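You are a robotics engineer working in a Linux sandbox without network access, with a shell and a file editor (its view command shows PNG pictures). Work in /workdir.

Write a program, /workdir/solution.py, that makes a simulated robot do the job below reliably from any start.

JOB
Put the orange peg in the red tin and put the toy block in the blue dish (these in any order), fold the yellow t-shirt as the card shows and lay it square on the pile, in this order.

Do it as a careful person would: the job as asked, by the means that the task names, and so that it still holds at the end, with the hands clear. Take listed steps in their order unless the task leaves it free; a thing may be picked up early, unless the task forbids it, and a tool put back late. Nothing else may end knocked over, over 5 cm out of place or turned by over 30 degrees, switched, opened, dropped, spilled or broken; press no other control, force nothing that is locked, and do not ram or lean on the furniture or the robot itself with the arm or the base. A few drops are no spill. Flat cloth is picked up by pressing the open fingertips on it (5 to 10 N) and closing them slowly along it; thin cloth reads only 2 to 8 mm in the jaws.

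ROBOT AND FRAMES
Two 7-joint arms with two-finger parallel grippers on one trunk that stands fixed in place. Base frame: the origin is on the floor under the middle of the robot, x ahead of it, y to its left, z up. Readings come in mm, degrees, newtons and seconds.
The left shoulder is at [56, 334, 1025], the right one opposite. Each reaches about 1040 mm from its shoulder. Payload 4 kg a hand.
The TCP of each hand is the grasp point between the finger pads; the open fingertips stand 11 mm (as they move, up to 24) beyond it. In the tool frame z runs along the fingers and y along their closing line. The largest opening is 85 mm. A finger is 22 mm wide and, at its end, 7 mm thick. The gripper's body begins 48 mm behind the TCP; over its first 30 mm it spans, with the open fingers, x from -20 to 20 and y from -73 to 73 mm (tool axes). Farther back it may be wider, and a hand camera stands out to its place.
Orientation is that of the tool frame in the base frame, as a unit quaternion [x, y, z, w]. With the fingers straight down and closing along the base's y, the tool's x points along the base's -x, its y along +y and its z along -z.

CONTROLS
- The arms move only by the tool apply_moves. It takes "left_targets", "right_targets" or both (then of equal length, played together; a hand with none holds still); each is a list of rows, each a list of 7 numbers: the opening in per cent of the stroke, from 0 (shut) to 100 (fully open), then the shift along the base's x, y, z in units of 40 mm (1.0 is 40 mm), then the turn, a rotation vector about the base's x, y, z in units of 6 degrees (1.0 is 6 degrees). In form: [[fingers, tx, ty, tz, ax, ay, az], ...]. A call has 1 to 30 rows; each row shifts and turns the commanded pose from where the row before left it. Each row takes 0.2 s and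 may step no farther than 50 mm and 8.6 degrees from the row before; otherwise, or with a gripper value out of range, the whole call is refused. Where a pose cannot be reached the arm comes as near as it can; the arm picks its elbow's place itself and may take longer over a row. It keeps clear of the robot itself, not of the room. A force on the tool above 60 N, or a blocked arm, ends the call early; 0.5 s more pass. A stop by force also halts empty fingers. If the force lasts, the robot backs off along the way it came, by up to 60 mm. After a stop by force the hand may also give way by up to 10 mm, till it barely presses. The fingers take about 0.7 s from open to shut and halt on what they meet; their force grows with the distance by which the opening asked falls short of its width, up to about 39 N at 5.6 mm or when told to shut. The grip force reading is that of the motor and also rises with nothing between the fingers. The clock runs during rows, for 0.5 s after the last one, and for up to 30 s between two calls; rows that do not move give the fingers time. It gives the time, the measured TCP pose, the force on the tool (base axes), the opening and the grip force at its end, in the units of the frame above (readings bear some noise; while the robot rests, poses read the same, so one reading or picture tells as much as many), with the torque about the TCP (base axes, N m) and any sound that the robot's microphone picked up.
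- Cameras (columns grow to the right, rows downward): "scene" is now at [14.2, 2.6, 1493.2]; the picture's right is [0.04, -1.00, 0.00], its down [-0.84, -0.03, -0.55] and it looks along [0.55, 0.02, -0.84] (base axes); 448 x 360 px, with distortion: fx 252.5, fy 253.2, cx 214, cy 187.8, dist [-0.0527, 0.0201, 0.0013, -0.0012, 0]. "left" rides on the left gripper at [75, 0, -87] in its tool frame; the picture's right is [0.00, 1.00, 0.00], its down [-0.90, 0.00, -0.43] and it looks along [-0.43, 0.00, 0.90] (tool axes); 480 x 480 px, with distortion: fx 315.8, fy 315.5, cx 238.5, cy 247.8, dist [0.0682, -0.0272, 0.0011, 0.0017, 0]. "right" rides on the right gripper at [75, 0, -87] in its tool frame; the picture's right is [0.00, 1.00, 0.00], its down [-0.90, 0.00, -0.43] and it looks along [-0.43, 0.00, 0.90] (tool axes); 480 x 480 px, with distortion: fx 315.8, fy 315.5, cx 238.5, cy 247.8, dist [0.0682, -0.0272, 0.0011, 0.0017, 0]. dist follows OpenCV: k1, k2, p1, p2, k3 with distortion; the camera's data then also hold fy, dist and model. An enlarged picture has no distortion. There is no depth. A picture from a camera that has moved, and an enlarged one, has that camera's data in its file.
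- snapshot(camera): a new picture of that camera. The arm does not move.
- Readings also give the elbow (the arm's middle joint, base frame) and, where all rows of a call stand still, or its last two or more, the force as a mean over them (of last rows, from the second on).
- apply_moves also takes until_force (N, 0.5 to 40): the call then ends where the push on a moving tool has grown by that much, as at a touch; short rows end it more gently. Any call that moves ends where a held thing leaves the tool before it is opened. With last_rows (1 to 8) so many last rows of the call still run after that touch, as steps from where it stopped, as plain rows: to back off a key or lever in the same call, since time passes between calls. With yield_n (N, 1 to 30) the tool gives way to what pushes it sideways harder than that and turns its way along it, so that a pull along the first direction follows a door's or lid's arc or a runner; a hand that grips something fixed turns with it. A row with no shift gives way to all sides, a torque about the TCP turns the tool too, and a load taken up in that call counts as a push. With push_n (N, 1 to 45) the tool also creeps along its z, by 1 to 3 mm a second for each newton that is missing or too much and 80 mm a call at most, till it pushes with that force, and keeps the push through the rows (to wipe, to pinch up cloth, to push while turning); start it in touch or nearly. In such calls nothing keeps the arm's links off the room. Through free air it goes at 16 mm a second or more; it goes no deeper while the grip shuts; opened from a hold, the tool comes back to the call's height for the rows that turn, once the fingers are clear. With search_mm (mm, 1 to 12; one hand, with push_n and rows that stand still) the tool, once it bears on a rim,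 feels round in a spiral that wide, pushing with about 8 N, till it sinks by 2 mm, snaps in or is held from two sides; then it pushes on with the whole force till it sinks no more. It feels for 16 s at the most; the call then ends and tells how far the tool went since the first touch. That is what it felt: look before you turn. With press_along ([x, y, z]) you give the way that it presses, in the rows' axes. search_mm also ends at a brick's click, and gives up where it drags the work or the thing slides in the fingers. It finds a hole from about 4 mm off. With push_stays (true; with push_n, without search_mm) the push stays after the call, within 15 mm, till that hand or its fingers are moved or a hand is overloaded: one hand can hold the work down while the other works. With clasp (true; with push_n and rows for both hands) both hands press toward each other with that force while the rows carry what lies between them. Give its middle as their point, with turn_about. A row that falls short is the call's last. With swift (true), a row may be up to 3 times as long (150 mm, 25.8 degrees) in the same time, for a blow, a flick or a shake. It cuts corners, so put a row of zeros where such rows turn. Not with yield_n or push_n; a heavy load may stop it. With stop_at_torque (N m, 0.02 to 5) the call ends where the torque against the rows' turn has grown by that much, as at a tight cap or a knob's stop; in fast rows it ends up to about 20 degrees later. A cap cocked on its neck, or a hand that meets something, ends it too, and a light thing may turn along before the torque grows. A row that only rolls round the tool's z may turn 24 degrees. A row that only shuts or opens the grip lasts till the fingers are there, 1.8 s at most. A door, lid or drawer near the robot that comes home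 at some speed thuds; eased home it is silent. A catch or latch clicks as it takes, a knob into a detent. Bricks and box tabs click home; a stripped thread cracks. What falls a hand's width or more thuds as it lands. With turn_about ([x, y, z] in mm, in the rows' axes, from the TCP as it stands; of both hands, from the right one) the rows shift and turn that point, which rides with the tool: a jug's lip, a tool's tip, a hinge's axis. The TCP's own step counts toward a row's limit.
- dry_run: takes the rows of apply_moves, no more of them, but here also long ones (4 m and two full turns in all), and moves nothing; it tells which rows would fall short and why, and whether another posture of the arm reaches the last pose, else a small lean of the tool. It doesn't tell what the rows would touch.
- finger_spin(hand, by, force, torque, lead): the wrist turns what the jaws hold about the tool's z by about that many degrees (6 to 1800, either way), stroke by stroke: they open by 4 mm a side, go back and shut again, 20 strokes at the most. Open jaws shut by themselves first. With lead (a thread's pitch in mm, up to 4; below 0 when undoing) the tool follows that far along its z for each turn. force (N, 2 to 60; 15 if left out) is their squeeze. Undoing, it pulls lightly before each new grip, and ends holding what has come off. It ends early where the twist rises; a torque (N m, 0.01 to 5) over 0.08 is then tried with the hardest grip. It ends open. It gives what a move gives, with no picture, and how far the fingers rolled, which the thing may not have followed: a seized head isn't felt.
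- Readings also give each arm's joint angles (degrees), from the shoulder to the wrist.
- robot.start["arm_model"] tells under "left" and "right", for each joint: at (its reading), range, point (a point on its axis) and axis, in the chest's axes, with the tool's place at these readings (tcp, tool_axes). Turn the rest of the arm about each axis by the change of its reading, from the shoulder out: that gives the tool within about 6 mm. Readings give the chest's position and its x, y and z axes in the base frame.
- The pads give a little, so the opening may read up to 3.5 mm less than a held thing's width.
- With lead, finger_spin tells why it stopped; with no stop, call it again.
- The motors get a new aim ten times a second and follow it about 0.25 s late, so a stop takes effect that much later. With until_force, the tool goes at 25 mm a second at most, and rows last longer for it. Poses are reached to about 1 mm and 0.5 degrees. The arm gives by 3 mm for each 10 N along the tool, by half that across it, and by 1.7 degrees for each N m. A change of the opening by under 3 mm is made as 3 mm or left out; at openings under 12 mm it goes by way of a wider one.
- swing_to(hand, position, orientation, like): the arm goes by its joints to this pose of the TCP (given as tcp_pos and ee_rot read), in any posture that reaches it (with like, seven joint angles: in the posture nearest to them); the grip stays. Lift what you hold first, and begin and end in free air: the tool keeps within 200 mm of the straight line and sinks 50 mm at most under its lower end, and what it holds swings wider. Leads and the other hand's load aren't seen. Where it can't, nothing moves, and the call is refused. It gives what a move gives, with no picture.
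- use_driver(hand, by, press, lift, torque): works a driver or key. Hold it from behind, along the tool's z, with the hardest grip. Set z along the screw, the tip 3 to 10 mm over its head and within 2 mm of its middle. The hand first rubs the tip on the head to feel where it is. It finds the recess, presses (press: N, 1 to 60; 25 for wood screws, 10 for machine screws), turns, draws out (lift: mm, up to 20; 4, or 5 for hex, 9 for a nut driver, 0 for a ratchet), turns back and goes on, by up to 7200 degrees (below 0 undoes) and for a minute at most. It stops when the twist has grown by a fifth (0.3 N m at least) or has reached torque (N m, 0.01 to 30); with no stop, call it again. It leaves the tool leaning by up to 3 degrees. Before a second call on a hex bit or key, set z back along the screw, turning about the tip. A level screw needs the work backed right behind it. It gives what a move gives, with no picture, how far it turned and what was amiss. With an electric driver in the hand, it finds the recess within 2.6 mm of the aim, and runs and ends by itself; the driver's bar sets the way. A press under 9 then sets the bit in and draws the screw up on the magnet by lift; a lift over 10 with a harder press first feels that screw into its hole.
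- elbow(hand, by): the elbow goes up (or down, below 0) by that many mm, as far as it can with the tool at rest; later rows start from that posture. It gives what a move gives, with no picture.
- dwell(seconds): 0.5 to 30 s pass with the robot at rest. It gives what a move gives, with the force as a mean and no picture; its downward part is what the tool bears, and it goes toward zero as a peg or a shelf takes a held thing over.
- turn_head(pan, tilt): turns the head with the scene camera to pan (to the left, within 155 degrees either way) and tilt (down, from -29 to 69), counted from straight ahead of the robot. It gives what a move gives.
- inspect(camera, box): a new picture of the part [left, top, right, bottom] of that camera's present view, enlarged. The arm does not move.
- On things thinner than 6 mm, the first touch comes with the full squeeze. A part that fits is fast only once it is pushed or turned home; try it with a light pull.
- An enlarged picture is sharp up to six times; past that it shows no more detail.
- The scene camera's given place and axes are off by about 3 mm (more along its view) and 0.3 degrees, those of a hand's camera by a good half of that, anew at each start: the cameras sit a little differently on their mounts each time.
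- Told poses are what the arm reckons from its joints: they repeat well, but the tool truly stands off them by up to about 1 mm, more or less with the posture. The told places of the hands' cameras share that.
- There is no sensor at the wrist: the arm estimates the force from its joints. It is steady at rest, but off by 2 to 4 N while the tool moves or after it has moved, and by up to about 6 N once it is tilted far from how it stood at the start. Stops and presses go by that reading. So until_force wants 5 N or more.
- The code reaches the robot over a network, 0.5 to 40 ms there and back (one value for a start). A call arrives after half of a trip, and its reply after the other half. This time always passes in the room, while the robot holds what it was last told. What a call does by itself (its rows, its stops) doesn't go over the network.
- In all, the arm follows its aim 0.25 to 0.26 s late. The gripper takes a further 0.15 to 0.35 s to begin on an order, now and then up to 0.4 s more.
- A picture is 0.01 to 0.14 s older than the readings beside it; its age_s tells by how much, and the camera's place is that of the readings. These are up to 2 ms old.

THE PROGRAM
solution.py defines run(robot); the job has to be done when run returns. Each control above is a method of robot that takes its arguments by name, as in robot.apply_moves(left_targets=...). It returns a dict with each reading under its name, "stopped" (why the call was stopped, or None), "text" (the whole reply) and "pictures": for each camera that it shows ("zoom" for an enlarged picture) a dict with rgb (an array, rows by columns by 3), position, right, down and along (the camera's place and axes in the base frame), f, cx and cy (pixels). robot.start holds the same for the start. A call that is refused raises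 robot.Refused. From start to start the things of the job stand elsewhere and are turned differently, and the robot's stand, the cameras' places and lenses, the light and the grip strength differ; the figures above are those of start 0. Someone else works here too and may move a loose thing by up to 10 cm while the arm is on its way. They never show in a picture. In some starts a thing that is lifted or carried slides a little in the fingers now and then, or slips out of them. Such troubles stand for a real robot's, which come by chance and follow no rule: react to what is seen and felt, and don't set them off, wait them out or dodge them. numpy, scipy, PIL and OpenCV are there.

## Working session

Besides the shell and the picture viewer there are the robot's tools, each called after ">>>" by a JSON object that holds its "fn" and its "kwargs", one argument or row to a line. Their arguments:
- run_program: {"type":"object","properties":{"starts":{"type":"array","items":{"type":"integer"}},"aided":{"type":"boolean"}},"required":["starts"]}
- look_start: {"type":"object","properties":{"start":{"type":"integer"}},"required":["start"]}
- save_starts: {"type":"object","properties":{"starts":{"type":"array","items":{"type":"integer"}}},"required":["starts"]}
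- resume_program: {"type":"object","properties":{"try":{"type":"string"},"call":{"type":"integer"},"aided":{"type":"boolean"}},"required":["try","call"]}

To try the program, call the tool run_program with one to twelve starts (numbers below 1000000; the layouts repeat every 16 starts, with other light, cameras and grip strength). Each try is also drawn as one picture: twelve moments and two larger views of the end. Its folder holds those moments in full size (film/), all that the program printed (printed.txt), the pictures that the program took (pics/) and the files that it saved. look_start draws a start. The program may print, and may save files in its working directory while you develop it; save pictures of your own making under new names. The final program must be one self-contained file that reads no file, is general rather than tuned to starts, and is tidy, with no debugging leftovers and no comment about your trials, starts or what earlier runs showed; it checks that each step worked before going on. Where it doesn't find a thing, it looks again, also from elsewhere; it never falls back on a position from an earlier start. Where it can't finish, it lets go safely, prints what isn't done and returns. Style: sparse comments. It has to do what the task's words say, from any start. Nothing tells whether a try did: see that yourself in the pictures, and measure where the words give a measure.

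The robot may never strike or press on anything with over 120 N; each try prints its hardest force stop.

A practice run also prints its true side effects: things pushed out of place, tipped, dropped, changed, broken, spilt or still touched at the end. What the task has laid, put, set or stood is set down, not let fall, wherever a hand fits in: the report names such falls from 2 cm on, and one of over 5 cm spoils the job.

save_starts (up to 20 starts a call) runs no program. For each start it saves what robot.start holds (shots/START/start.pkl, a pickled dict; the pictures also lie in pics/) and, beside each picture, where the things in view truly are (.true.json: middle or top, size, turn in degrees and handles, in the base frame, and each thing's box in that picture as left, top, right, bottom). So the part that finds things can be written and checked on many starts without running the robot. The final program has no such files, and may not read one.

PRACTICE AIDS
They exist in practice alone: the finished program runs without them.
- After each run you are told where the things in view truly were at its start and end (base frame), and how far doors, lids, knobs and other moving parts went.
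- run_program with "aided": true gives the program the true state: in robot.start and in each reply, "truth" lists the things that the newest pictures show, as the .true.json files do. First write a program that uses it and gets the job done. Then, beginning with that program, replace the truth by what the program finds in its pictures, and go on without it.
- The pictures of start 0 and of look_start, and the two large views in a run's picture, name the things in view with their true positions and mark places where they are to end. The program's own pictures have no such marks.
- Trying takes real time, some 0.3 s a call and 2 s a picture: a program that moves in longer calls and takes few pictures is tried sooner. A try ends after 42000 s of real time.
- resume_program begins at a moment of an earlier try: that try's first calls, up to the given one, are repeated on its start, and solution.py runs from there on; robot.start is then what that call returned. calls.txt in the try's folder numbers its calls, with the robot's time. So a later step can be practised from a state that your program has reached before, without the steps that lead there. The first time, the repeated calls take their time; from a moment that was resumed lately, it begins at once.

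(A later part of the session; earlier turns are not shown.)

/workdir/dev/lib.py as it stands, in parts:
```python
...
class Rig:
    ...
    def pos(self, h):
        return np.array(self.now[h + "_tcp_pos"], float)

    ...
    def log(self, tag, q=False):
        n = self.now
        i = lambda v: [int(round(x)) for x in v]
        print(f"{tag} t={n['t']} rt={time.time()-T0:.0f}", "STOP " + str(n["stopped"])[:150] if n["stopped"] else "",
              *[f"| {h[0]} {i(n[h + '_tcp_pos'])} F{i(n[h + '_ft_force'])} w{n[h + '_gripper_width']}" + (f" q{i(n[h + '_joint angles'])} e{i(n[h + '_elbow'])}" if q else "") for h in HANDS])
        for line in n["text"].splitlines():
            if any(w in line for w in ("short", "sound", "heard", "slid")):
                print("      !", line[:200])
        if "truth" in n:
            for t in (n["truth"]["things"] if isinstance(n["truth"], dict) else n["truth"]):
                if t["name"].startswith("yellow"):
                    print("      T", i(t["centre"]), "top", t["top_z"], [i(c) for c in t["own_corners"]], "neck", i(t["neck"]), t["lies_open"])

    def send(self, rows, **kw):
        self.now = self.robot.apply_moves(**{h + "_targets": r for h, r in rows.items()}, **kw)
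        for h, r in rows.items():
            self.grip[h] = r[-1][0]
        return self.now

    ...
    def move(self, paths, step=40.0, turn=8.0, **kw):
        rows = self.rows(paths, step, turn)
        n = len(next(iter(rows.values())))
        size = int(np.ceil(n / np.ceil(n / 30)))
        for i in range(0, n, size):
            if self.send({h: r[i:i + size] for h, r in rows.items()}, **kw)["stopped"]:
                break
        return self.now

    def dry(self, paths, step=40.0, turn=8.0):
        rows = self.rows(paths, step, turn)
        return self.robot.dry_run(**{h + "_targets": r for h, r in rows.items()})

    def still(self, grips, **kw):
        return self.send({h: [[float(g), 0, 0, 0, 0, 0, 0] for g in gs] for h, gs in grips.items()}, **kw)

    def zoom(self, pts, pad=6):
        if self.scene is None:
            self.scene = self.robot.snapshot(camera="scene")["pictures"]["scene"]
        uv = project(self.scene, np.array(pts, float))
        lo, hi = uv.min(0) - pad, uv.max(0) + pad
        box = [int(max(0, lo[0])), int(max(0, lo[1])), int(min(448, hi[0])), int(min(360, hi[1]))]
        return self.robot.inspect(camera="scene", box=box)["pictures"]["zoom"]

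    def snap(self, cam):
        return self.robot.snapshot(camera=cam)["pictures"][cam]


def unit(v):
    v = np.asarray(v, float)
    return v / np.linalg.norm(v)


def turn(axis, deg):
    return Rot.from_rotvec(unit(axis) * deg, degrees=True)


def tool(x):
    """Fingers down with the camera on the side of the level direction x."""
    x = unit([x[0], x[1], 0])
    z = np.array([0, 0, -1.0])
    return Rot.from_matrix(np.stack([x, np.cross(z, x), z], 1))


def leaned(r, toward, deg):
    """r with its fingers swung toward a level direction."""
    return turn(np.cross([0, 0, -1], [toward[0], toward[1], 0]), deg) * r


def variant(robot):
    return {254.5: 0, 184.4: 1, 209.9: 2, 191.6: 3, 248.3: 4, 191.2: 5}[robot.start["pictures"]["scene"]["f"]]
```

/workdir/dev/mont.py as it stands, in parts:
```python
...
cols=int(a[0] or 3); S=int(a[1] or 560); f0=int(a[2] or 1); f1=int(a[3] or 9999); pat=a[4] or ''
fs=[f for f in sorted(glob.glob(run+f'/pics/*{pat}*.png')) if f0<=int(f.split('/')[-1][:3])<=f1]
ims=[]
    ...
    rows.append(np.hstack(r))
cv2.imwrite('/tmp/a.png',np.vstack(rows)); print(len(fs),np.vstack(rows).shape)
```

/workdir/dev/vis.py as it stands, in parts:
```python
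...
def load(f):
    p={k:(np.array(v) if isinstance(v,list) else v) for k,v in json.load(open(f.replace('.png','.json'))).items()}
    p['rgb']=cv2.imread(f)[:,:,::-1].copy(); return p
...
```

>>> {"fn": "run_program", "kwargs": {
  "starts": [1,17,33,49]
}}

```text
start 1: the program ran to its end; ended at 34 s after 14 calls; force stops 0; side effects: none; picture: runs/007_start1/film.png
truly, at the start (base frame, mm): orange peg middle [466.0, 226.0, 748.0], turned 7.0 degrees; red tin top [501.0, 402.0, 744.0], turned -116.0 degrees; toy block middle [700.0, -307.0, 756.0], turned -131.0 degrees; blue dish top [695.0, -420.0, 744.0], turned -90.0 degrees; yellow t-shirt middle [625.0, -10.0, 742.0], its own corners (two of the hem, then the upper outer ends) [[420.0, 141.0, 742.0], [420.0, -161.0, 743.0], [726.0, -240.0, 743.0], [726.0, 220.0, 743.0]], the middle of its top edge [805.0, -10.0, 742.0], 100% lying open; folded green t-shirt middle [531.0, -380.0, 791.0], turned -90.0 degrees; folded cream t-shirt middle [532.0, -375.0, 770.0], turned -89.0 degrees; folded blue t-shirt middle [527.0, -381.0, 750.0], turned -91.0 degrees; red tin middle [501.0, 402.0, 760.0], turned -116.0 degrees; blue dish middle [695.0, -420.0, 750.0], turned -90.0 degrees
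truly, at the end (base frame, mm): orange peg middle [466.0, 226.0, 748.0], turned 7.0 degrees; red tin top [501.0, 402.0, 744.0], turned -116.0 degrees; toy block middle [700.0, -307.0, 756.0], turned -131.0 degrees; blue dish top [695.0, -420.0, 744.0], turned -90.0 degrees; yellow t-shirt middle [544.0, 2.0, 746.0], its own corners (two of the hem, then the upper outer ends) [[666.0, 128.0, 742.0], [670.0, -139.0, 750.0], [453.0, -213.0, 752.0], [468.0, 217.0, 759.0]], the middle of its top edge [389.0, 9.0, 741.0], 85% lying open; folded green t-shirt middle [531.0, -380.0, 791.0], turned -90.0 degrees; folded cream t-shirt middle [532.0, -375.0, 770.0], turned -89.0 degrees; folded blue t-shirt middle [527.0, -381.0, 750.0], turned -91.0 degrees; red tin middle [501.0, 402.0, 760.0], turned -116.0 degrees; blue dish middle [695.0, -420.0, 750.0], turned -90.0 degrees
near t=9.1 rt=12  | l [756, 135, 772] F[-1, 2, 1] w34.5 q[18, 64, 23, 56, -45, 57, -104] e[424, 219, 1204] | r [757, -155, 772] F[0, 2, 2] w34.0 q[12, 63, 12, 56, -34, 54, -107] e[430, -258, 1212]
shut t=15.0 rt=92  | l [757, 133, 768] F[-1, 0, 5] w3.5 | r [757, -153, 768] F[-2, 3, 7] w3.5
hang t=18.5 rt=139  | l [697, 139, 1090] F[0, -2, 1] w3.2 q[8, 60, 18, 2, -40, 114, -107] e[422, 285, 1235] | r [698, -158, 1095] F[-1, 2, 3] w3.2 q[6, 60, 7, 2, -29, 115, -106] e[423, -298, 1235]
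      ! left hand out of reach, approached as far as the arm can: row 13 (row 13: joint 4 at its end (1 is at the shoulder); short by 21.0 mm and 0.0 degrees)
      ! right hand out of reach, approached as far as the arm can: row 13 (row 13: joint 4 at its end (1 is at the shoulder); short by 19.0 mm and 0.0 degrees)
mid t=23.1 rt=193  | l [700, 139, 1087] F[0, -3, 1] w3.2 q[8, 60, 18, 1, -40, 114, -107] e[424, 286, 1230] | r [705, -157, 1085] F[-1, 4, 2] w3.2 q[6, 61, 11, 1, -33, 114, -105] e[427, -297, 1229]
      ! left hand out of reach, approached as far as the arm can: row 1 (row 1: joint 4 at its end (1 is at the shoulder); short by 7.0 mm and 0.0 degrees)
low t=28.6 rt=254  | l [437, 133, 774] F[0, -3, 1] w3.2 q[47, 37, 11, 132, -48, -12, -80] e[238, 149, 1361] | r [438, -153, 774] F[-1, 5, 2] w3.2 q[43, 36, 10, 134, -38, -13, -87] e[247, -163, 1363]
up t=33.9 rt=278  | l [600, 321, 1000] F[0, 0, 1] w21.2 | r [600, -340, 1000] F[0, 1, 2] w21.2

start 17: the program ran to its end; ended at 22 s after 15 calls; force stops 0; side effects: none; picture: runs/007_start17/film.png
truly, at the start (base frame, mm): orange peg middle [466.0, 226.0, 748.0], turned 7.0 degrees; red tin top [501.0, 402.0, 744.0], turned -116.0 degrees; toy block middle [700.0, -307.0, 756.0], turned -131.0 degrees; blue dish top [695.0, -420.0, 744.0], turned -90.0 degrees; yellow t-shirt middle [625.0, -10.0, 742.0], its own corners (two of the hem, then the upper outer ends) [[420.0, 141.0, 742.0], [420.0, -161.0, 743.0], [726.0, -240.0, 743.0], [726.0, 220.0, 743.0]], the middle of its top edge [805.0, -10.0, 742.0], 100% lying open; red tin middle [501.0, 402.0, 760.0], turned -116.0 degrees; folded green t-shirt middle [531.0, -380.0, 791.0], turned -90.0 degrees; folded cream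 t-shirt middle [532.0, -375.0, 770.0], turned -89.0 degrees; folded blue t-shirt middle [527.0, -381.0, 750.0], turned -91.0 degrees
truly, at the end (base frame, mm): orange peg middle [466.0, 226.0, 748.0], turned 7.0 degrees; red tin top [501.0, 402.0, 744.0], turned -116.0 degrees; toy block middle [700.0, -307.0, 756.0], turned -131.0 degrees; blue dish top [695.0, -420.0, 744.0], turned -90.0 degrees; yellow t-shirt middle [625.0, -10.0, 742.0], its own corners (two of the hem, then the upper outer ends) [[420.0, 141.0, 742.0], [420.0, -161.0, 743.0], [726.0, -240.0, 743.0], [726.0, 220.0, 743.0]], the middle of its top edge [805.0, -10.0, 742.0], 100% lying open; folded green t-shirt middle [531.0, -380.0, 791.0], turned -90.0 degrees; folded cream t-shirt middle [532.0, -375.0, 770.0], turned -89.0 degrees; folded blue t-shirt middle [527.0, -381.0, 750.0], turned -91.0 degrees; red tin middle [501.0, 402.0, 760.0], turned -116.0 degrees; blue dish middle [695.0, -420.0, 750.0], turned -90.0 degrees
near t=4.0 rt=4  | l [545, 224, 1001] F[0, 1, 0] w85.1 q[-8, 32, -34, 78, 18, 76, 80] e[276, 365, 1384] | r [507, -372, 993] F[1, 0, 2] w85.1 q[35, 70, 120, 91, -67, 117, -175] e[394, -115, 1163]
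      ! right hand out of reach, approached as far as the arm can: row 1 (row 1: joint 6, 7 at its end (1 is at the shoulder); short by 6.0 mm and 8.0 degrees)
shut t=8.3 rt=7  | l [544, 224, 982] F[0, 1, 1] w0.0 | r [507, -373, 984] F[0, 0, 4] w0.0
hang t=13.5 rt=13  | l [585, 218, 1178] F[0, 0, 0] w0.0 q[-34, 36, -84, 65, 37, 84, 172] e[254, 473, 1370] | r [537, -369, 1187] F[1, -2, 3] w0.0 q[33, 22, 78, 73, -44, 96, -111] e[204, -249, 1412]
mid t=15.3 rt=16  | l [625, 201, 1141] F[-1, 1, 1] w0.0 q[-16, 68, -136, 59, 92, 117, 175] e[431, 450, 1185] | r [596, -306, 1145] F[2, -2, 2] w0.0 q[26, 32, 68, 65, -51, 98, -100] e[265, -238, 1381]
      ! left hand out of reach, approached as far as the arm can: row 4 (row 4: joint 6, 7 at its end (1 is at the shoulder); short by 5.0 mm and 2.0 degrees)
low t=18.9 rt=20  | l [512, 173, 890] F[0, 1, 0] w0.0 q[-18, 97, -130, 104, 94, 117, 175] e[453, 474, 979] | r [502, -214, 883] F[2, -1, 2] w0.0 q[46, 36, 58, 110, -54, 57, -61] e[240, -157, 1363]
      ! left hand out of reach, approached as far as the arm can: row 15 (row 15: joint 6, 7 at its end (1 is at the shoulder); short by 9.0 mm and 2.0 degrees)
up t=21.7 rt=23  | l [477, 174, 898] F[0, 2, 0] w20.8 | r [466, -214, 914] F[0, 0, 1] w20.8
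      ! left hand out of reach, approached as far as the arm can: row 4 (row 4: joint 6, 7 at its end (1 is at the shoulder); short by 22.0 mm and 6.0 degrees)

start 33: the program ran to its end; ended at 28 s after 14 calls; force stops 0; side effects: none; picture: runs/007_start33/film.png
truly, at the start (base frame, mm): orange peg middle [466.0, 226.0, 748.0], turned 7.0 degrees; red tin top [501.0, 402.0, 744.0], turned -116.0 degrees; toy block middle [700.0, -307.0, 756.0], turned -131.0 degrees; blue dish top [695.0, -420.0, 744.0], turned -90.0 degrees; yellow t-shirt middle [625.0, -10.0, 742.0], its own corners (two of the hem, then the upper outer ends) [[420.0, 141.0, 742.0], [420.0, -161.0, 743.0], [726.0, -240.0, 743.0], [726.0, 220.0, 743.0]], the middle of its top edge [805.0, -10.0, 742.0], 100% lying open; folded green t-shirt middle [530.0, -380.0, 791.0], turned -90.0 degrees; folded cream t-shirt middle [532.0, -375.0, 770.0], turned -89.0 degrees; folded blue t-shirt middle [527.0, -381.0, 750.0], turned -91.0 degrees; red tin middle [501.0, 402.0, 760.0], turned -116.0 degrees; blue dish middle [695.0, -420.0, 750.0], turned -90.0 degrees
truly, at the end (base frame, mm): orange peg middle [466.0, 226.0, 748.0], turned 7.0 degrees; red tin top [501.0, 402.0, 744.0], turned -116.0 degrees; toy block middle [700.0, -307.0, 756.0], turned -131.0 degrees; blue dish top [695.0, -420.0, 744.0], turned -90.0 degrees; yellow t-shirt middle [544.0, -16.0, 746.0], its own corners (two of the hem, then the upper outer ends) [[723.0, 125.0, 744.0], [728.0, -157.0, 747.0], [455.0, -239.0, 759.0], [452.0, 206.0, 757.0]], the middle of its top edge [526.0, -18.0, 746.0], 78% lying open; folded green t-shirt middle [530.0, -380.0, 791.0], turned -90.0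 degrees; folded cream t-shirt middle [532.0, -375.0, 770.0], turned -89.0 degrees; folded blue t-shirt middle [527.0, -381.0, 750.0], turned -91.0 degrees; red tin middle [501.0, 402.0, 760.0], turned -116.0 degrees; blue dish middle [695.0, -420.0, 750.0], turned -90.0 degrees
near t=9.2 rt=11  | l [730, 184, 772] F[0, 0, -1] w33.9 q[8, 59, 7, 65, -30, 49, -104] e[420, 285, 1238] | r [730, -204, 772] F[1, 0, -1] w33.6 q[9, 59, 13, 66, -37, 51, -99] e[419, -279, 1238]
shut t=13.4 rt=67  | l [730, 182, 769] F[0, -1, 6] w2.9 | r [731, -202, 768] F[0, 2, 7] w2.9
hang t=17.0 rt=122  | l [739, 188, 1084] F[1, -2, -1] w2.6 q[4, 50, 4, 26, -23, 93, -94] e[383, 312, 1294] | r [740, -209, 1082] F[1, 1, -1] w2.9 q[4, 50, 10, 26, -28, 95, -91] e[385, -315, 1292]
mid t=20.7 rt=174  | l [500, 187, 829] F[0, 0, 2] w2.6 q[3, 36, -2, 106, -30, 40, -72] e[307, 322, 1366] | r [500, -207, 831] F[1, 0, 0] w2.9 q[5, 35, 4, 106, -34, 43, -66] e[303, -314, 1368]
low t=22.7 rt=220  | l [463, 183, 773] F[2, -1, -1] w2.9 q[35, 37, 9, 133, -27, -13, -90] e[270, 191, 1362] | r [463, -203, 772] F[1, 2, 0] w2.9 q[24, 36, -1, 134, -39, -17, -75] e[290, -234, 1364]
up t=27.6 rt=251  | l [601, 321, 1000] F[2, 1, -1] w21.8 | r [600, -340, 1000] F[2, 0, 0] w20.8

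start 49: the program ran to its end; ended at 30 s after 14 calls; force stops 0; side effects: none; picture: runs/007_start49/film.png
truly, at the start (base frame, mm): orange peg middle [466.0, 226.0, 748.0], turned 7.0 degrees; red tin top [501.0, 402.0, 744.0], turned -116.0 degrees; toy block middle [700.0, -307.0, 756.0], turned -131.0 degrees; blue dish top [695.0, -420.0, 744.0], turned -90.0 degrees; yellow t-shirt middle [625.0, -10.0, 742.0], its own corners (two of the hem, then the upper outer ends) [[420.0, 141.0, 742.0], [420.0, -161.0, 743.0], [726.0, -240.0, 743.0], [726.0, 220.0, 743.0]], the middle of its top edge [805.0, -10.0, 742.0], 100% lying open; folded green t-shirt middle [530.0, -380.0, 791.0], turned -90.0 degrees; folded cream t-shirt middle [532.0, -375.0, 770.0], turned -89.0 degrees; red tin middle [501.0, 402.0, 760.0], turned -116.0 degrees; folded blue t-shirt middle [527.0, -381.0, 750.0], turned -91.0 degrees; blue dish middle [695.0, -420.0, 750.0], turned -90.0 degrees
truly, at the end (base frame, mm): orange peg middle [466.0, 226.0, 748.0], turned 7.0 degrees; red tin top [501.0, 402.0, 744.0], turned -116.0 degrees; toy block middle [700.0, -307.0, 756.0], turned -131.0 degrees; blue dish top [695.0, -420.0, 744.0], turned -90.0 degrees; yellow t-shirt middle [548.0, -16.0, 746.0], its own corners (two of the hem, then the upper outer ends) [[657.0, 139.0, 742.0], [654.0, -153.0, 742.0], [482.0, -237.0, 745.0], [470.0, 186.0, 745.0]], the middle of its top edge [397.0, -27.0, 742.0], 81% lying open; folded green t-shirt middle [530.0, -380.0, 791.0], turned -90.0 degrees; folded cream t-shirt middle [532.0, -375.0, 770.0], turned -89.0 degrees; folded blue t-shirt middle [527.0, -381.0, 750.0], turned -91.0 degrees; red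 tin middle [501.0, 402.0, 760.0], turned -116.0 degrees; blue dish middle [695.0, -420.0, 750.0], turned -90.0 degrees
near t=10.4 rt=14  | l [770, 114, 772] F[-1, 0, 2] w33.9 q[15, 66, 14, 49, -34, 57, -113] e[434, 234, 1192] | r [769, -134, 772] F[-2, 2, 0] w33.6 q[10, 66, 4, 50, -24, 54, -115] e[438, -268, 1198]
shut t=14.4 rt=65  | l [770, 112, 769] F[-2, -1, 7] w3.1 | r [770, -131, 768] F[-2, 2, 6] w3.1
hang t=18.0 rt=122  | l [697, 119, 1087] F[-1, -4, 1] w3.1 q[10, 60, 8, 4, -29, 112, -108] e[419, 275, 1237] | r [697, -140, 1090] F[-2, 2, 1] w2.8 q[8, 60, 0, 3, -21, 113, -107] e[420, -287, 1239]
      ! left hand out of reach, approached as far as the arm can: row 14 (row 14: joint 4 at its end (1 is at the shoulder); short by 10.0 mm and 0.0 degrees)
      ! right hand out of reach, approached as far as the arm can: row 14 (row 14: joint 4 at its end (1 is at the shoulder); short by 6.0 mm and 0.0 degrees)
mid t=18.7 rt=131  | l [696, 118, 1087] F[-1, -3, 1] w3.1 q[10, 60, 8, 3, -30, 112, -108] e[419, 275, 1236] | r [698, -139, 1091] F[-2, 2, 1] w2.8 q[8, 60, 0, 2, -22, 113, -107] e[422, -287, 1236]
      ! left hand out of reach, approached as far as the arm can: row 1 (row 1: joint 4 at its end (1 is at the shoulder); short by 18.0 mm and 0.0 degrees)
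      ! right hand out of reach, approached as far as the arm can: row 1 (row 1: joint 4 at its end (1 is at the shoulder); short by 18.0 mm and 0.0 degrees)
low t=24.5 rt=207  | l [426, 113, 773] F[-1, -3, 0] w3.1 q[57, 38, 20, 132, -34, -8, -98] e[207, 116, 1356] | r [424, -134, 772] F[0, 5, 1] w2.8 q[53, 37, 18, 134, -28, -11, -102] e[220, -130, 1359]
up t=29.6 rt=230  | l [599, 321, 1001] F[-1, 2, 1] w21.3 | r [601, -340, 1000] F[0, 1, -1] w20.7
```

```bash
cd /workdir; cat > dev/multi.py <<'E'
import sys,glob,cv2,numpy as np
# usage: multi.py first_run last_run size [pattern] [pick,list]   one row of pictures for each run
a=sys.argv[1:]+[None]*3
S=int(a[2] or 350); pat=a[3] or ''; pick=[int(x) for x in a[4].split(',')] if a[4] else None
rows=[]
for k in range(int(a[0]),int(a[1])+1):
    run=glob.glob(f'/workdir/runs/{k:03d}_*')[0]
    fs=[f for f in sorted(glob.glob(run+f'/pics/*{pat}*.png')) if not f.split('/')[-1].startswith('000')]
    if pick: fs=[fs[i] for i in pick if -len(fs)<=i<len(fs)]
    r=[]
    for f in fs:
        im=cv2.imread(f); s=S/im.shape[0]; im=cv2.resize(im,(int(im.shape[1]*s),S),interpolation=cv2.INTER_CUBIC if s>1 else cv2.INTER_AREA)
        cv2.putText(im,run.split('/')[-1]+' '+f.split('/')[-1][:-4],(4,14),0,0.45,(255,0,255),1); r.append(im)
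    if r: rows.append(np.hstack(r))
W=max(r.shape[1] for r in rows)
out=np.vstack([cv2.copyMakeBorder(r,0,0,0,W-r.shape[1],0) for r in rows]); cv2.imwrite('/tmp/a.png',out); print(out.shape)
E
python3 dev/multi.py 6 9 300
```

```text
Traceback (most recent call last):
  File "/workdir/dev/multi.py", line 7, in <module>
    run=glob.glob(f'/workdir/runs/{k:03d}_*')[0]
        ~~~~~~~~~~~~~~~~~~~~~~~~~~~~~~~~~~~~~^^^
IndexError: list index out of range
```

View /tmp/a.png

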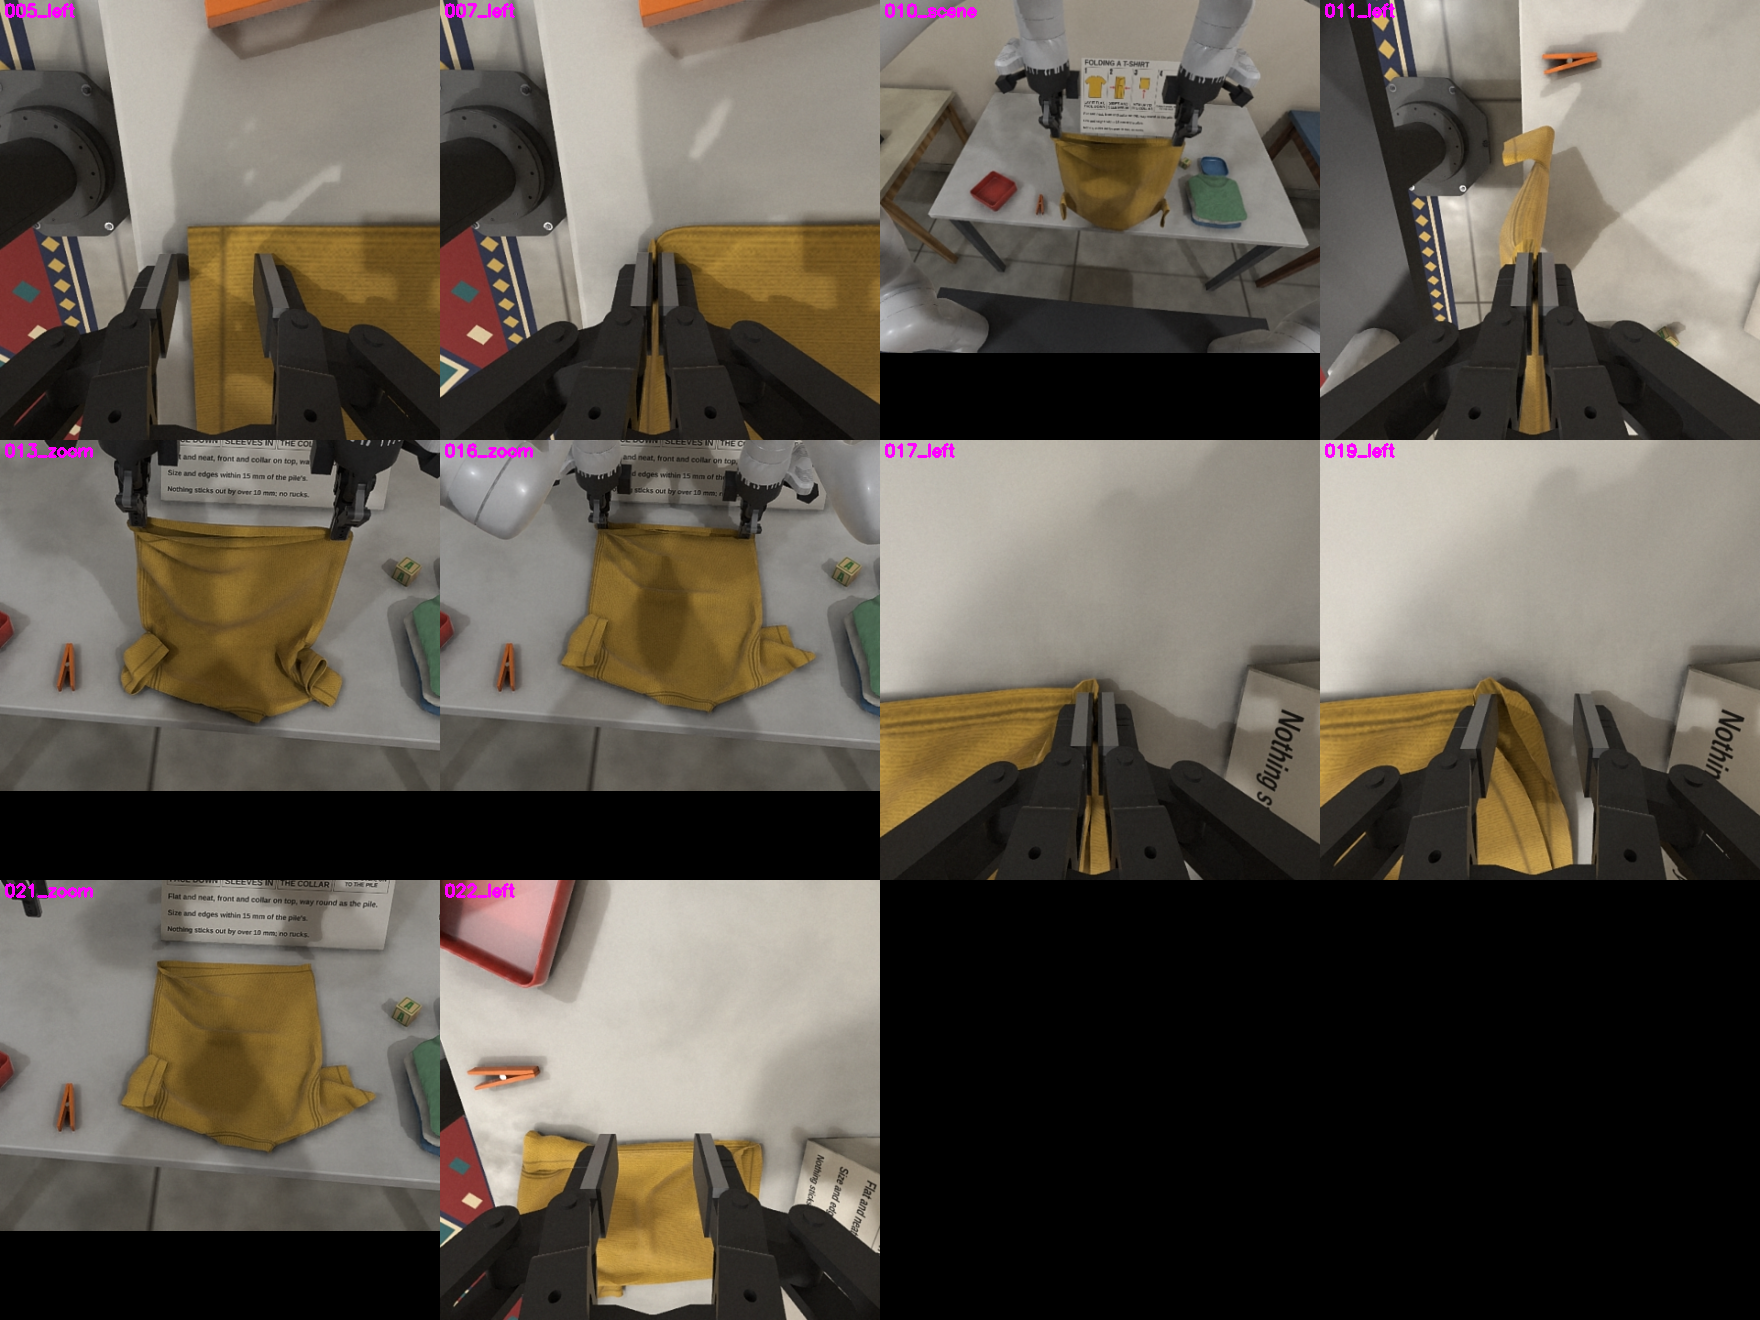

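```bash
cd /workdir; cat > dev/multi.py <<'E'
import sys,glob,cv2,numpy as np,os
# usage: multi.py run_glob[,run_glob] size [pattern] [pick,list]   one row of pictures for each run
a=sys.argv[1:]+[None]*3
S=int(a[1] or 350); pat=a[2] or ''; pick=[int(x) for x in a[3].split(',')] if a[3] else None
if os.path.exists('/tmp/a.png'): os.remove('/tmp/a.png')
rows=[]
for run in [r for k in a[0].split(',') for r in sorted(glob.glob(f'/workdir/runs/{k}'+('' if 'start' in k else '*')),key=lambda r:int(r.split('start')[-1]))]:
    fs=[f for f in sorted(glob.glob(run+f'/pics/*{pat}*.png')) if not f.split('/')[-1].startswith('000')]
    if pick: fs=[fs[i] for i in pick if -len(fs)<=i<len(fs)]
    r=[]
    for f in fs:
        im=cv2.imread(f); s=S/im.shape[0]; im=cv2.resize(im,(int(im.shape[1]*s),S),interpolation=cv2.INTER_CUBIC if s>1 else cv2.INTER_AREA)
        cv2.putText(im,run.split('/')[-1]+' '+f.split('/')[-1][:-4],(4,14),0,0.45,(255,0,255),1); r.append(im)
    if r: rows.append(np.hstack(r))
if pick and len(pick)==1: rows=[np.hstack(rows[i:i+4]) for i in range(0,len(rows),4)]
W=max(r.shape[1] for r in rows)
out=np.vstack([cv2.copyMakeBorder(r,0,0,0,W-r.shape[1],0) for r in rows]); cv2.imwrite('/tmp/a.png',out); print(out.shape)
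E
python3 dev/multi.py 007_start1,007_start33,007_start49 300
```

```text
(900, 1723, 3)
```

View /tmp/a.png

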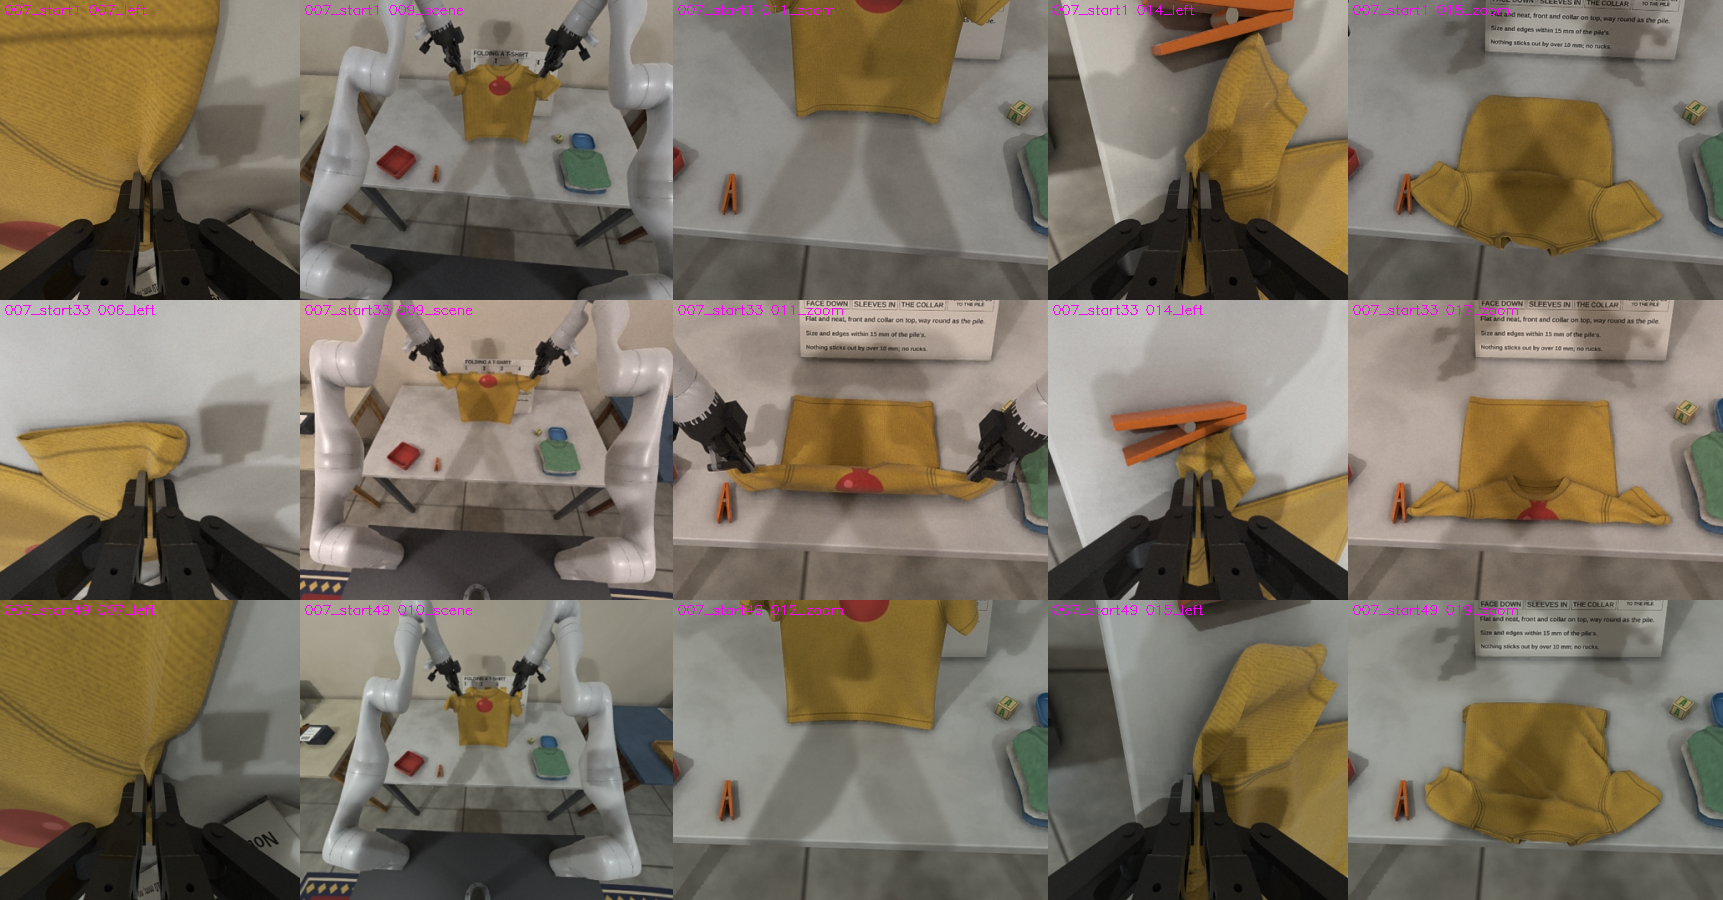

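```bash
cd /workdir; cat > dev/kin.py <<'E'
import pickle, numpy as np
from scipy.spatial.transform import Rotation as Rot
from scipy.optimize import least_squares
M=pickle.load(open('/workdir/shots/0/start.pkl','rb'))['arm_model']
CH=np.array([0,0,1024.8])
def fk(h,q):
    m=M[h]; R=np.eye(3); t=np.zeros(3); pts=[]
    for i in range(7):
        p=np.array(m['point'][i]); a=np.array(m['axis'][i])
        pts.append(R@p+t+CH)
        Ri=Rot.from_rotvec(a/np.linalg.norm(a)*np.radians(q[i]-m['at'][i])).as_matrix()
        t=t+R@(p-Ri@p); R=R@Ri
    return R@np.array(m['tcp'])+t+CH, Rot.from_matrix(R@np.array(m['tool_axes']).T), np.array(pts)
def ik(h,p,r,q0):
    rg=np.array(M[h]['range'])
    def f(q):
        P,R,_=fk(h,q)
        return np.r_[P-p,(R*r.inv()).as_rotvec()*300,(q-q0)*0.01]
    s=least_squares(f,np.clip(q0,rg[:,0]+.1,rg[:,1]-.1),bounds=(rg[:,0],rg[:,1]))
    return s.x,np.linalg.norm(s.fun[:6])
if __name__=='__main__':
    for i in list(range(16))+[17,33]:
        s=pickle.load(open(f'/workdir/shots/{i}/start.pkl','rb'))
        print(i,np.round(s['left_joint angles']),np.round(s['right_joint angles']),np.round(fk('right',s['right_joint angles'])[0]-s['right_tcp_pos']))
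    print(np.round(fk('left',[19, 43, 31, 55, -21, 87, -84])[2]))
E
python3 dev/kin.py
```

```text
0 [-42.  30. -66.  90.  28.  78. 153.] [ -41.   25.   -6.   84.    2.   71. -145.] [-0. -0.  0.]
1 [ -9.  25. -35.  86.  14.  74. 153.] [-23.  32. -53.  80.  26.  80. 149.] [0. 0. 0.]
2 [-30.  26. -59.  86.  22.  81. 150.] [ -32.   25.   12.   87.   -5.   69. -136.] [-0.  1.  0.]
3 [-32.  46. -67.  76.  42.  84. 148.] [ -0.  32. -38.  76.  20.  79. 143.] [-0. -0. -0.]
4 [ -7.  19. -22.  90.   8.  72. 163.] [ -7.  19. -44.  87.  13.  79. 142.] [-0.  0.  0.]
5 [-27.  31. -60.  92.  28.  73. 143.] [ -5.  32. -42.  80.  21.  76. 143.] [-0.  0. -0.]
6 [-27.  28. -59.  86.  24.  80. 146.] [-25.  30. -57.  90.  26.  75. 144.] [-0. -0.  0.]
7 [ -6.  26. -35.  80.  15.  79. 151.] [ -9.  31. -46.  79.  22.  79. 143.] [-1.  0.  0.]
8 [-24.  40. -71.  86.  38.  81. 132.] [ -44.   24.    2.   82.   -1.   74. -133.] [-0. -0.  0.]
9 [  3.  34. -36.  74.  20.  78. 141.] [ -56.   24.   -8.   82.    3.   75. -132.] [ 1. -0. -0.]
10 [ -0.  23. -42.  84.  16.  78. 137.] [-34.  31. -58.  89.  27.  74. 152.] [ 0. -0. -0.]
11 [-41.  26. -70.  88.  25.  83. 150.] [-14.  32. -50.  85.  25.  75. 142.] [ 0. -1. -0.]
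12 [  30.   30.   47.   86.  -22.   74. -161.] [ -32.   25.   12.   86.   -5.   69. -136.] [-0.  0.  0.]
13 [-34.  40. -62.  85.  36.  77. 149.] [  6.  22. -35.  82.  13.  80. 139.] [ 0. -0. -0.]
14 [-16.  23. -41.  83.  15.  80. 154.] [ -1.  34. -40.  76.  21.  78. 141.] [0. 1. 0.]
15 [-20.  31. -52.  91.  25.  71. 144.] [ -32.   25.   12.   86.   -6.   69. -135.] [-1. -0. -0.]
17 [-23.  29. -55.  86.  24.  78. 145.] [ -43.   25.    4.   86.   -2.   68. -133.] [-0. -0.  0.]
33 [-25.  35. -60.  80.  30.  82. 146.] [-16.  32. -50.  88.  25.  72. 142.] [0. 1. 0.]
[[  60.  330.  896.]
 [  62.  335. 1025.]
 [ 199.  294. 1179.]
 [ 336.  242. 1330.]
 [ 543.  258. 1316.]
 [ 648.  268. 1309.]
 [ 647.  267. 1142.]]
```

```bash
cd /workdir; python3 - <<'E'
s=open('dev/lib.py').read()
s=s.replace('''        print(f"{tag} t=''','''        print=lambda *a: open("log.txt","a").write(" ".join(map(str,a))+"\\n")
        print(f"{tag} t=''')
s=s.replace('''    def dry(self''','''    def swing(self, h, p, r):
        x = r.apply([1, 0, 0])
        yaw = np.degrees(np.arctan2(-x[1] * SIDE[h], -x[0])) % 360
        like = [10, 40, 10, 80, -10, 70, float(np.clip(170 - yaw, -170, 170))]
        self.now = self.robot.swing_to(hand=h, position=[float(c) for c in p], orientation=[float(c) for c in r.as_quat()], like=like)

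    def dry(self''')
s=s.replace('''            if self.send({h: r[i:i + size] for h, r in rows.items()}, **kw)["stopped"]:
                break''','''            if self.send({h: r[i:i + size] for h, r in rows.items()}, **kw)["stopped"] or "out of reach" in self.now["text"]:
                break''')
s=s.replace('DOWN = ','SIDE = {"left": 1, "right": -1}\nDOWN = ')
s+='''
def span(h, p, r):
    """Distance from the shoulder to the wrist."""
    return np.linalg.norm(np.asarray(p, float) - r.apply([0, 0, 310]) - [56, 334 * SIDE[h], 1025])


def reaching(h, p, r, toward, least=0, most=60, limit=712):
    """The least lean toward a level direction with which the hand gets to p."""
    for deg in np.arange(least, most, 1.0):
        if span(h, p, leaned(r, toward, deg)) < limit:
            break
    return deg

'''
open('dev/lib.py','w').write(s)
E
cat > dev/e5.py <<'E'
def run(robot):
    g=Rig(robot)
    cy=-10
    v,roll,endp,sweep=[(150,20,25,35),(140,20,25,35),(160,20,25,35),(150,35,25,35),(150,20,10,45),(150,5,25,35)][variant(robot)]
    S=SIDE
    Z=lambda: g.zoom([[370,250,740],[370,-270,740],[820,250,760],[820,-270,760]])
    u=364-(v-123)*58/107
    P={};R={}
    for h,s in S.items():
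        e=unit([-58,s*107,0]); n=unit([107,s*58,0])
        P[h]=np.array([420+u,cy+s*v,772])-13*n
        R[h]=leaned(tool(e),-e,20)
    for h,s in S.items():
        g.swing(h,[620,cy+s*230,950],R[h])
    A=lambda s,p=0,r=roll: turn([0,1,0],-p)*leaned(tool([0,s,0]),[0,-s],r)
    g.move({h:[(P[h]+[-20,0,60],R[h],40),(P[h],)] for h,s in S.items()},step=48,turn=8.5)
    g.log('near',1)
    g.still({h:[40]*3 for h in S},push_n=7,press_along=[0,0,-1])
    g.still({h:[27,13,0] for h in S},push_n=7,press_along=[0,0,-1])
    g.log('shut')
    w=abs(P['left'][1]-cy)+3
    zt=742+u-6
    xf=390+400-u; xt=xf+(zt-772)+25
    def at(h,x,z):
        p=np.array([x,cy+S[h]*w,z]); return p,A(S[h],max(reaching(k,[x,cy+S[k]*w,z],A(S[k]),[1,0]) for k in S))
    g.move({h:[([P[h][0]-15,cy+s*w,830],),at(h,690,1000),at(h,720,zt+15),at(h,xt,zt+15)] for h,s in S.items()},step=35)
    g.log('hang',1); g.snap('scene')
    g.move({h:[at(h,xt-15,zt-3),at(h,xt-70,zt-45),at(h,xt-140,zt-115),at(h,xf+65,830),([xf+15,cy+s*(w-3),780],A(s,5,10)),([xf,cy+s*(w-3),772],A(s,endp,0))] for h,s in S.items()},step=30)
    g.log('low',1)
    g.still({h:[25] for h in S})
    g.move({h:[(g.pos(h)+[-sweep,0,0],A(s,min(endp,15),0)),(g.pos(h)+[-sweep,0,60],A(s,0,0)),([560,cy+s*330,950],A(s,0,0))] for h,s in S.items()},step=45)
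    g.log('up'); Z()
E
cat dev/lib.py dev/e5.py > solution.py
```

```text
(no output)
```

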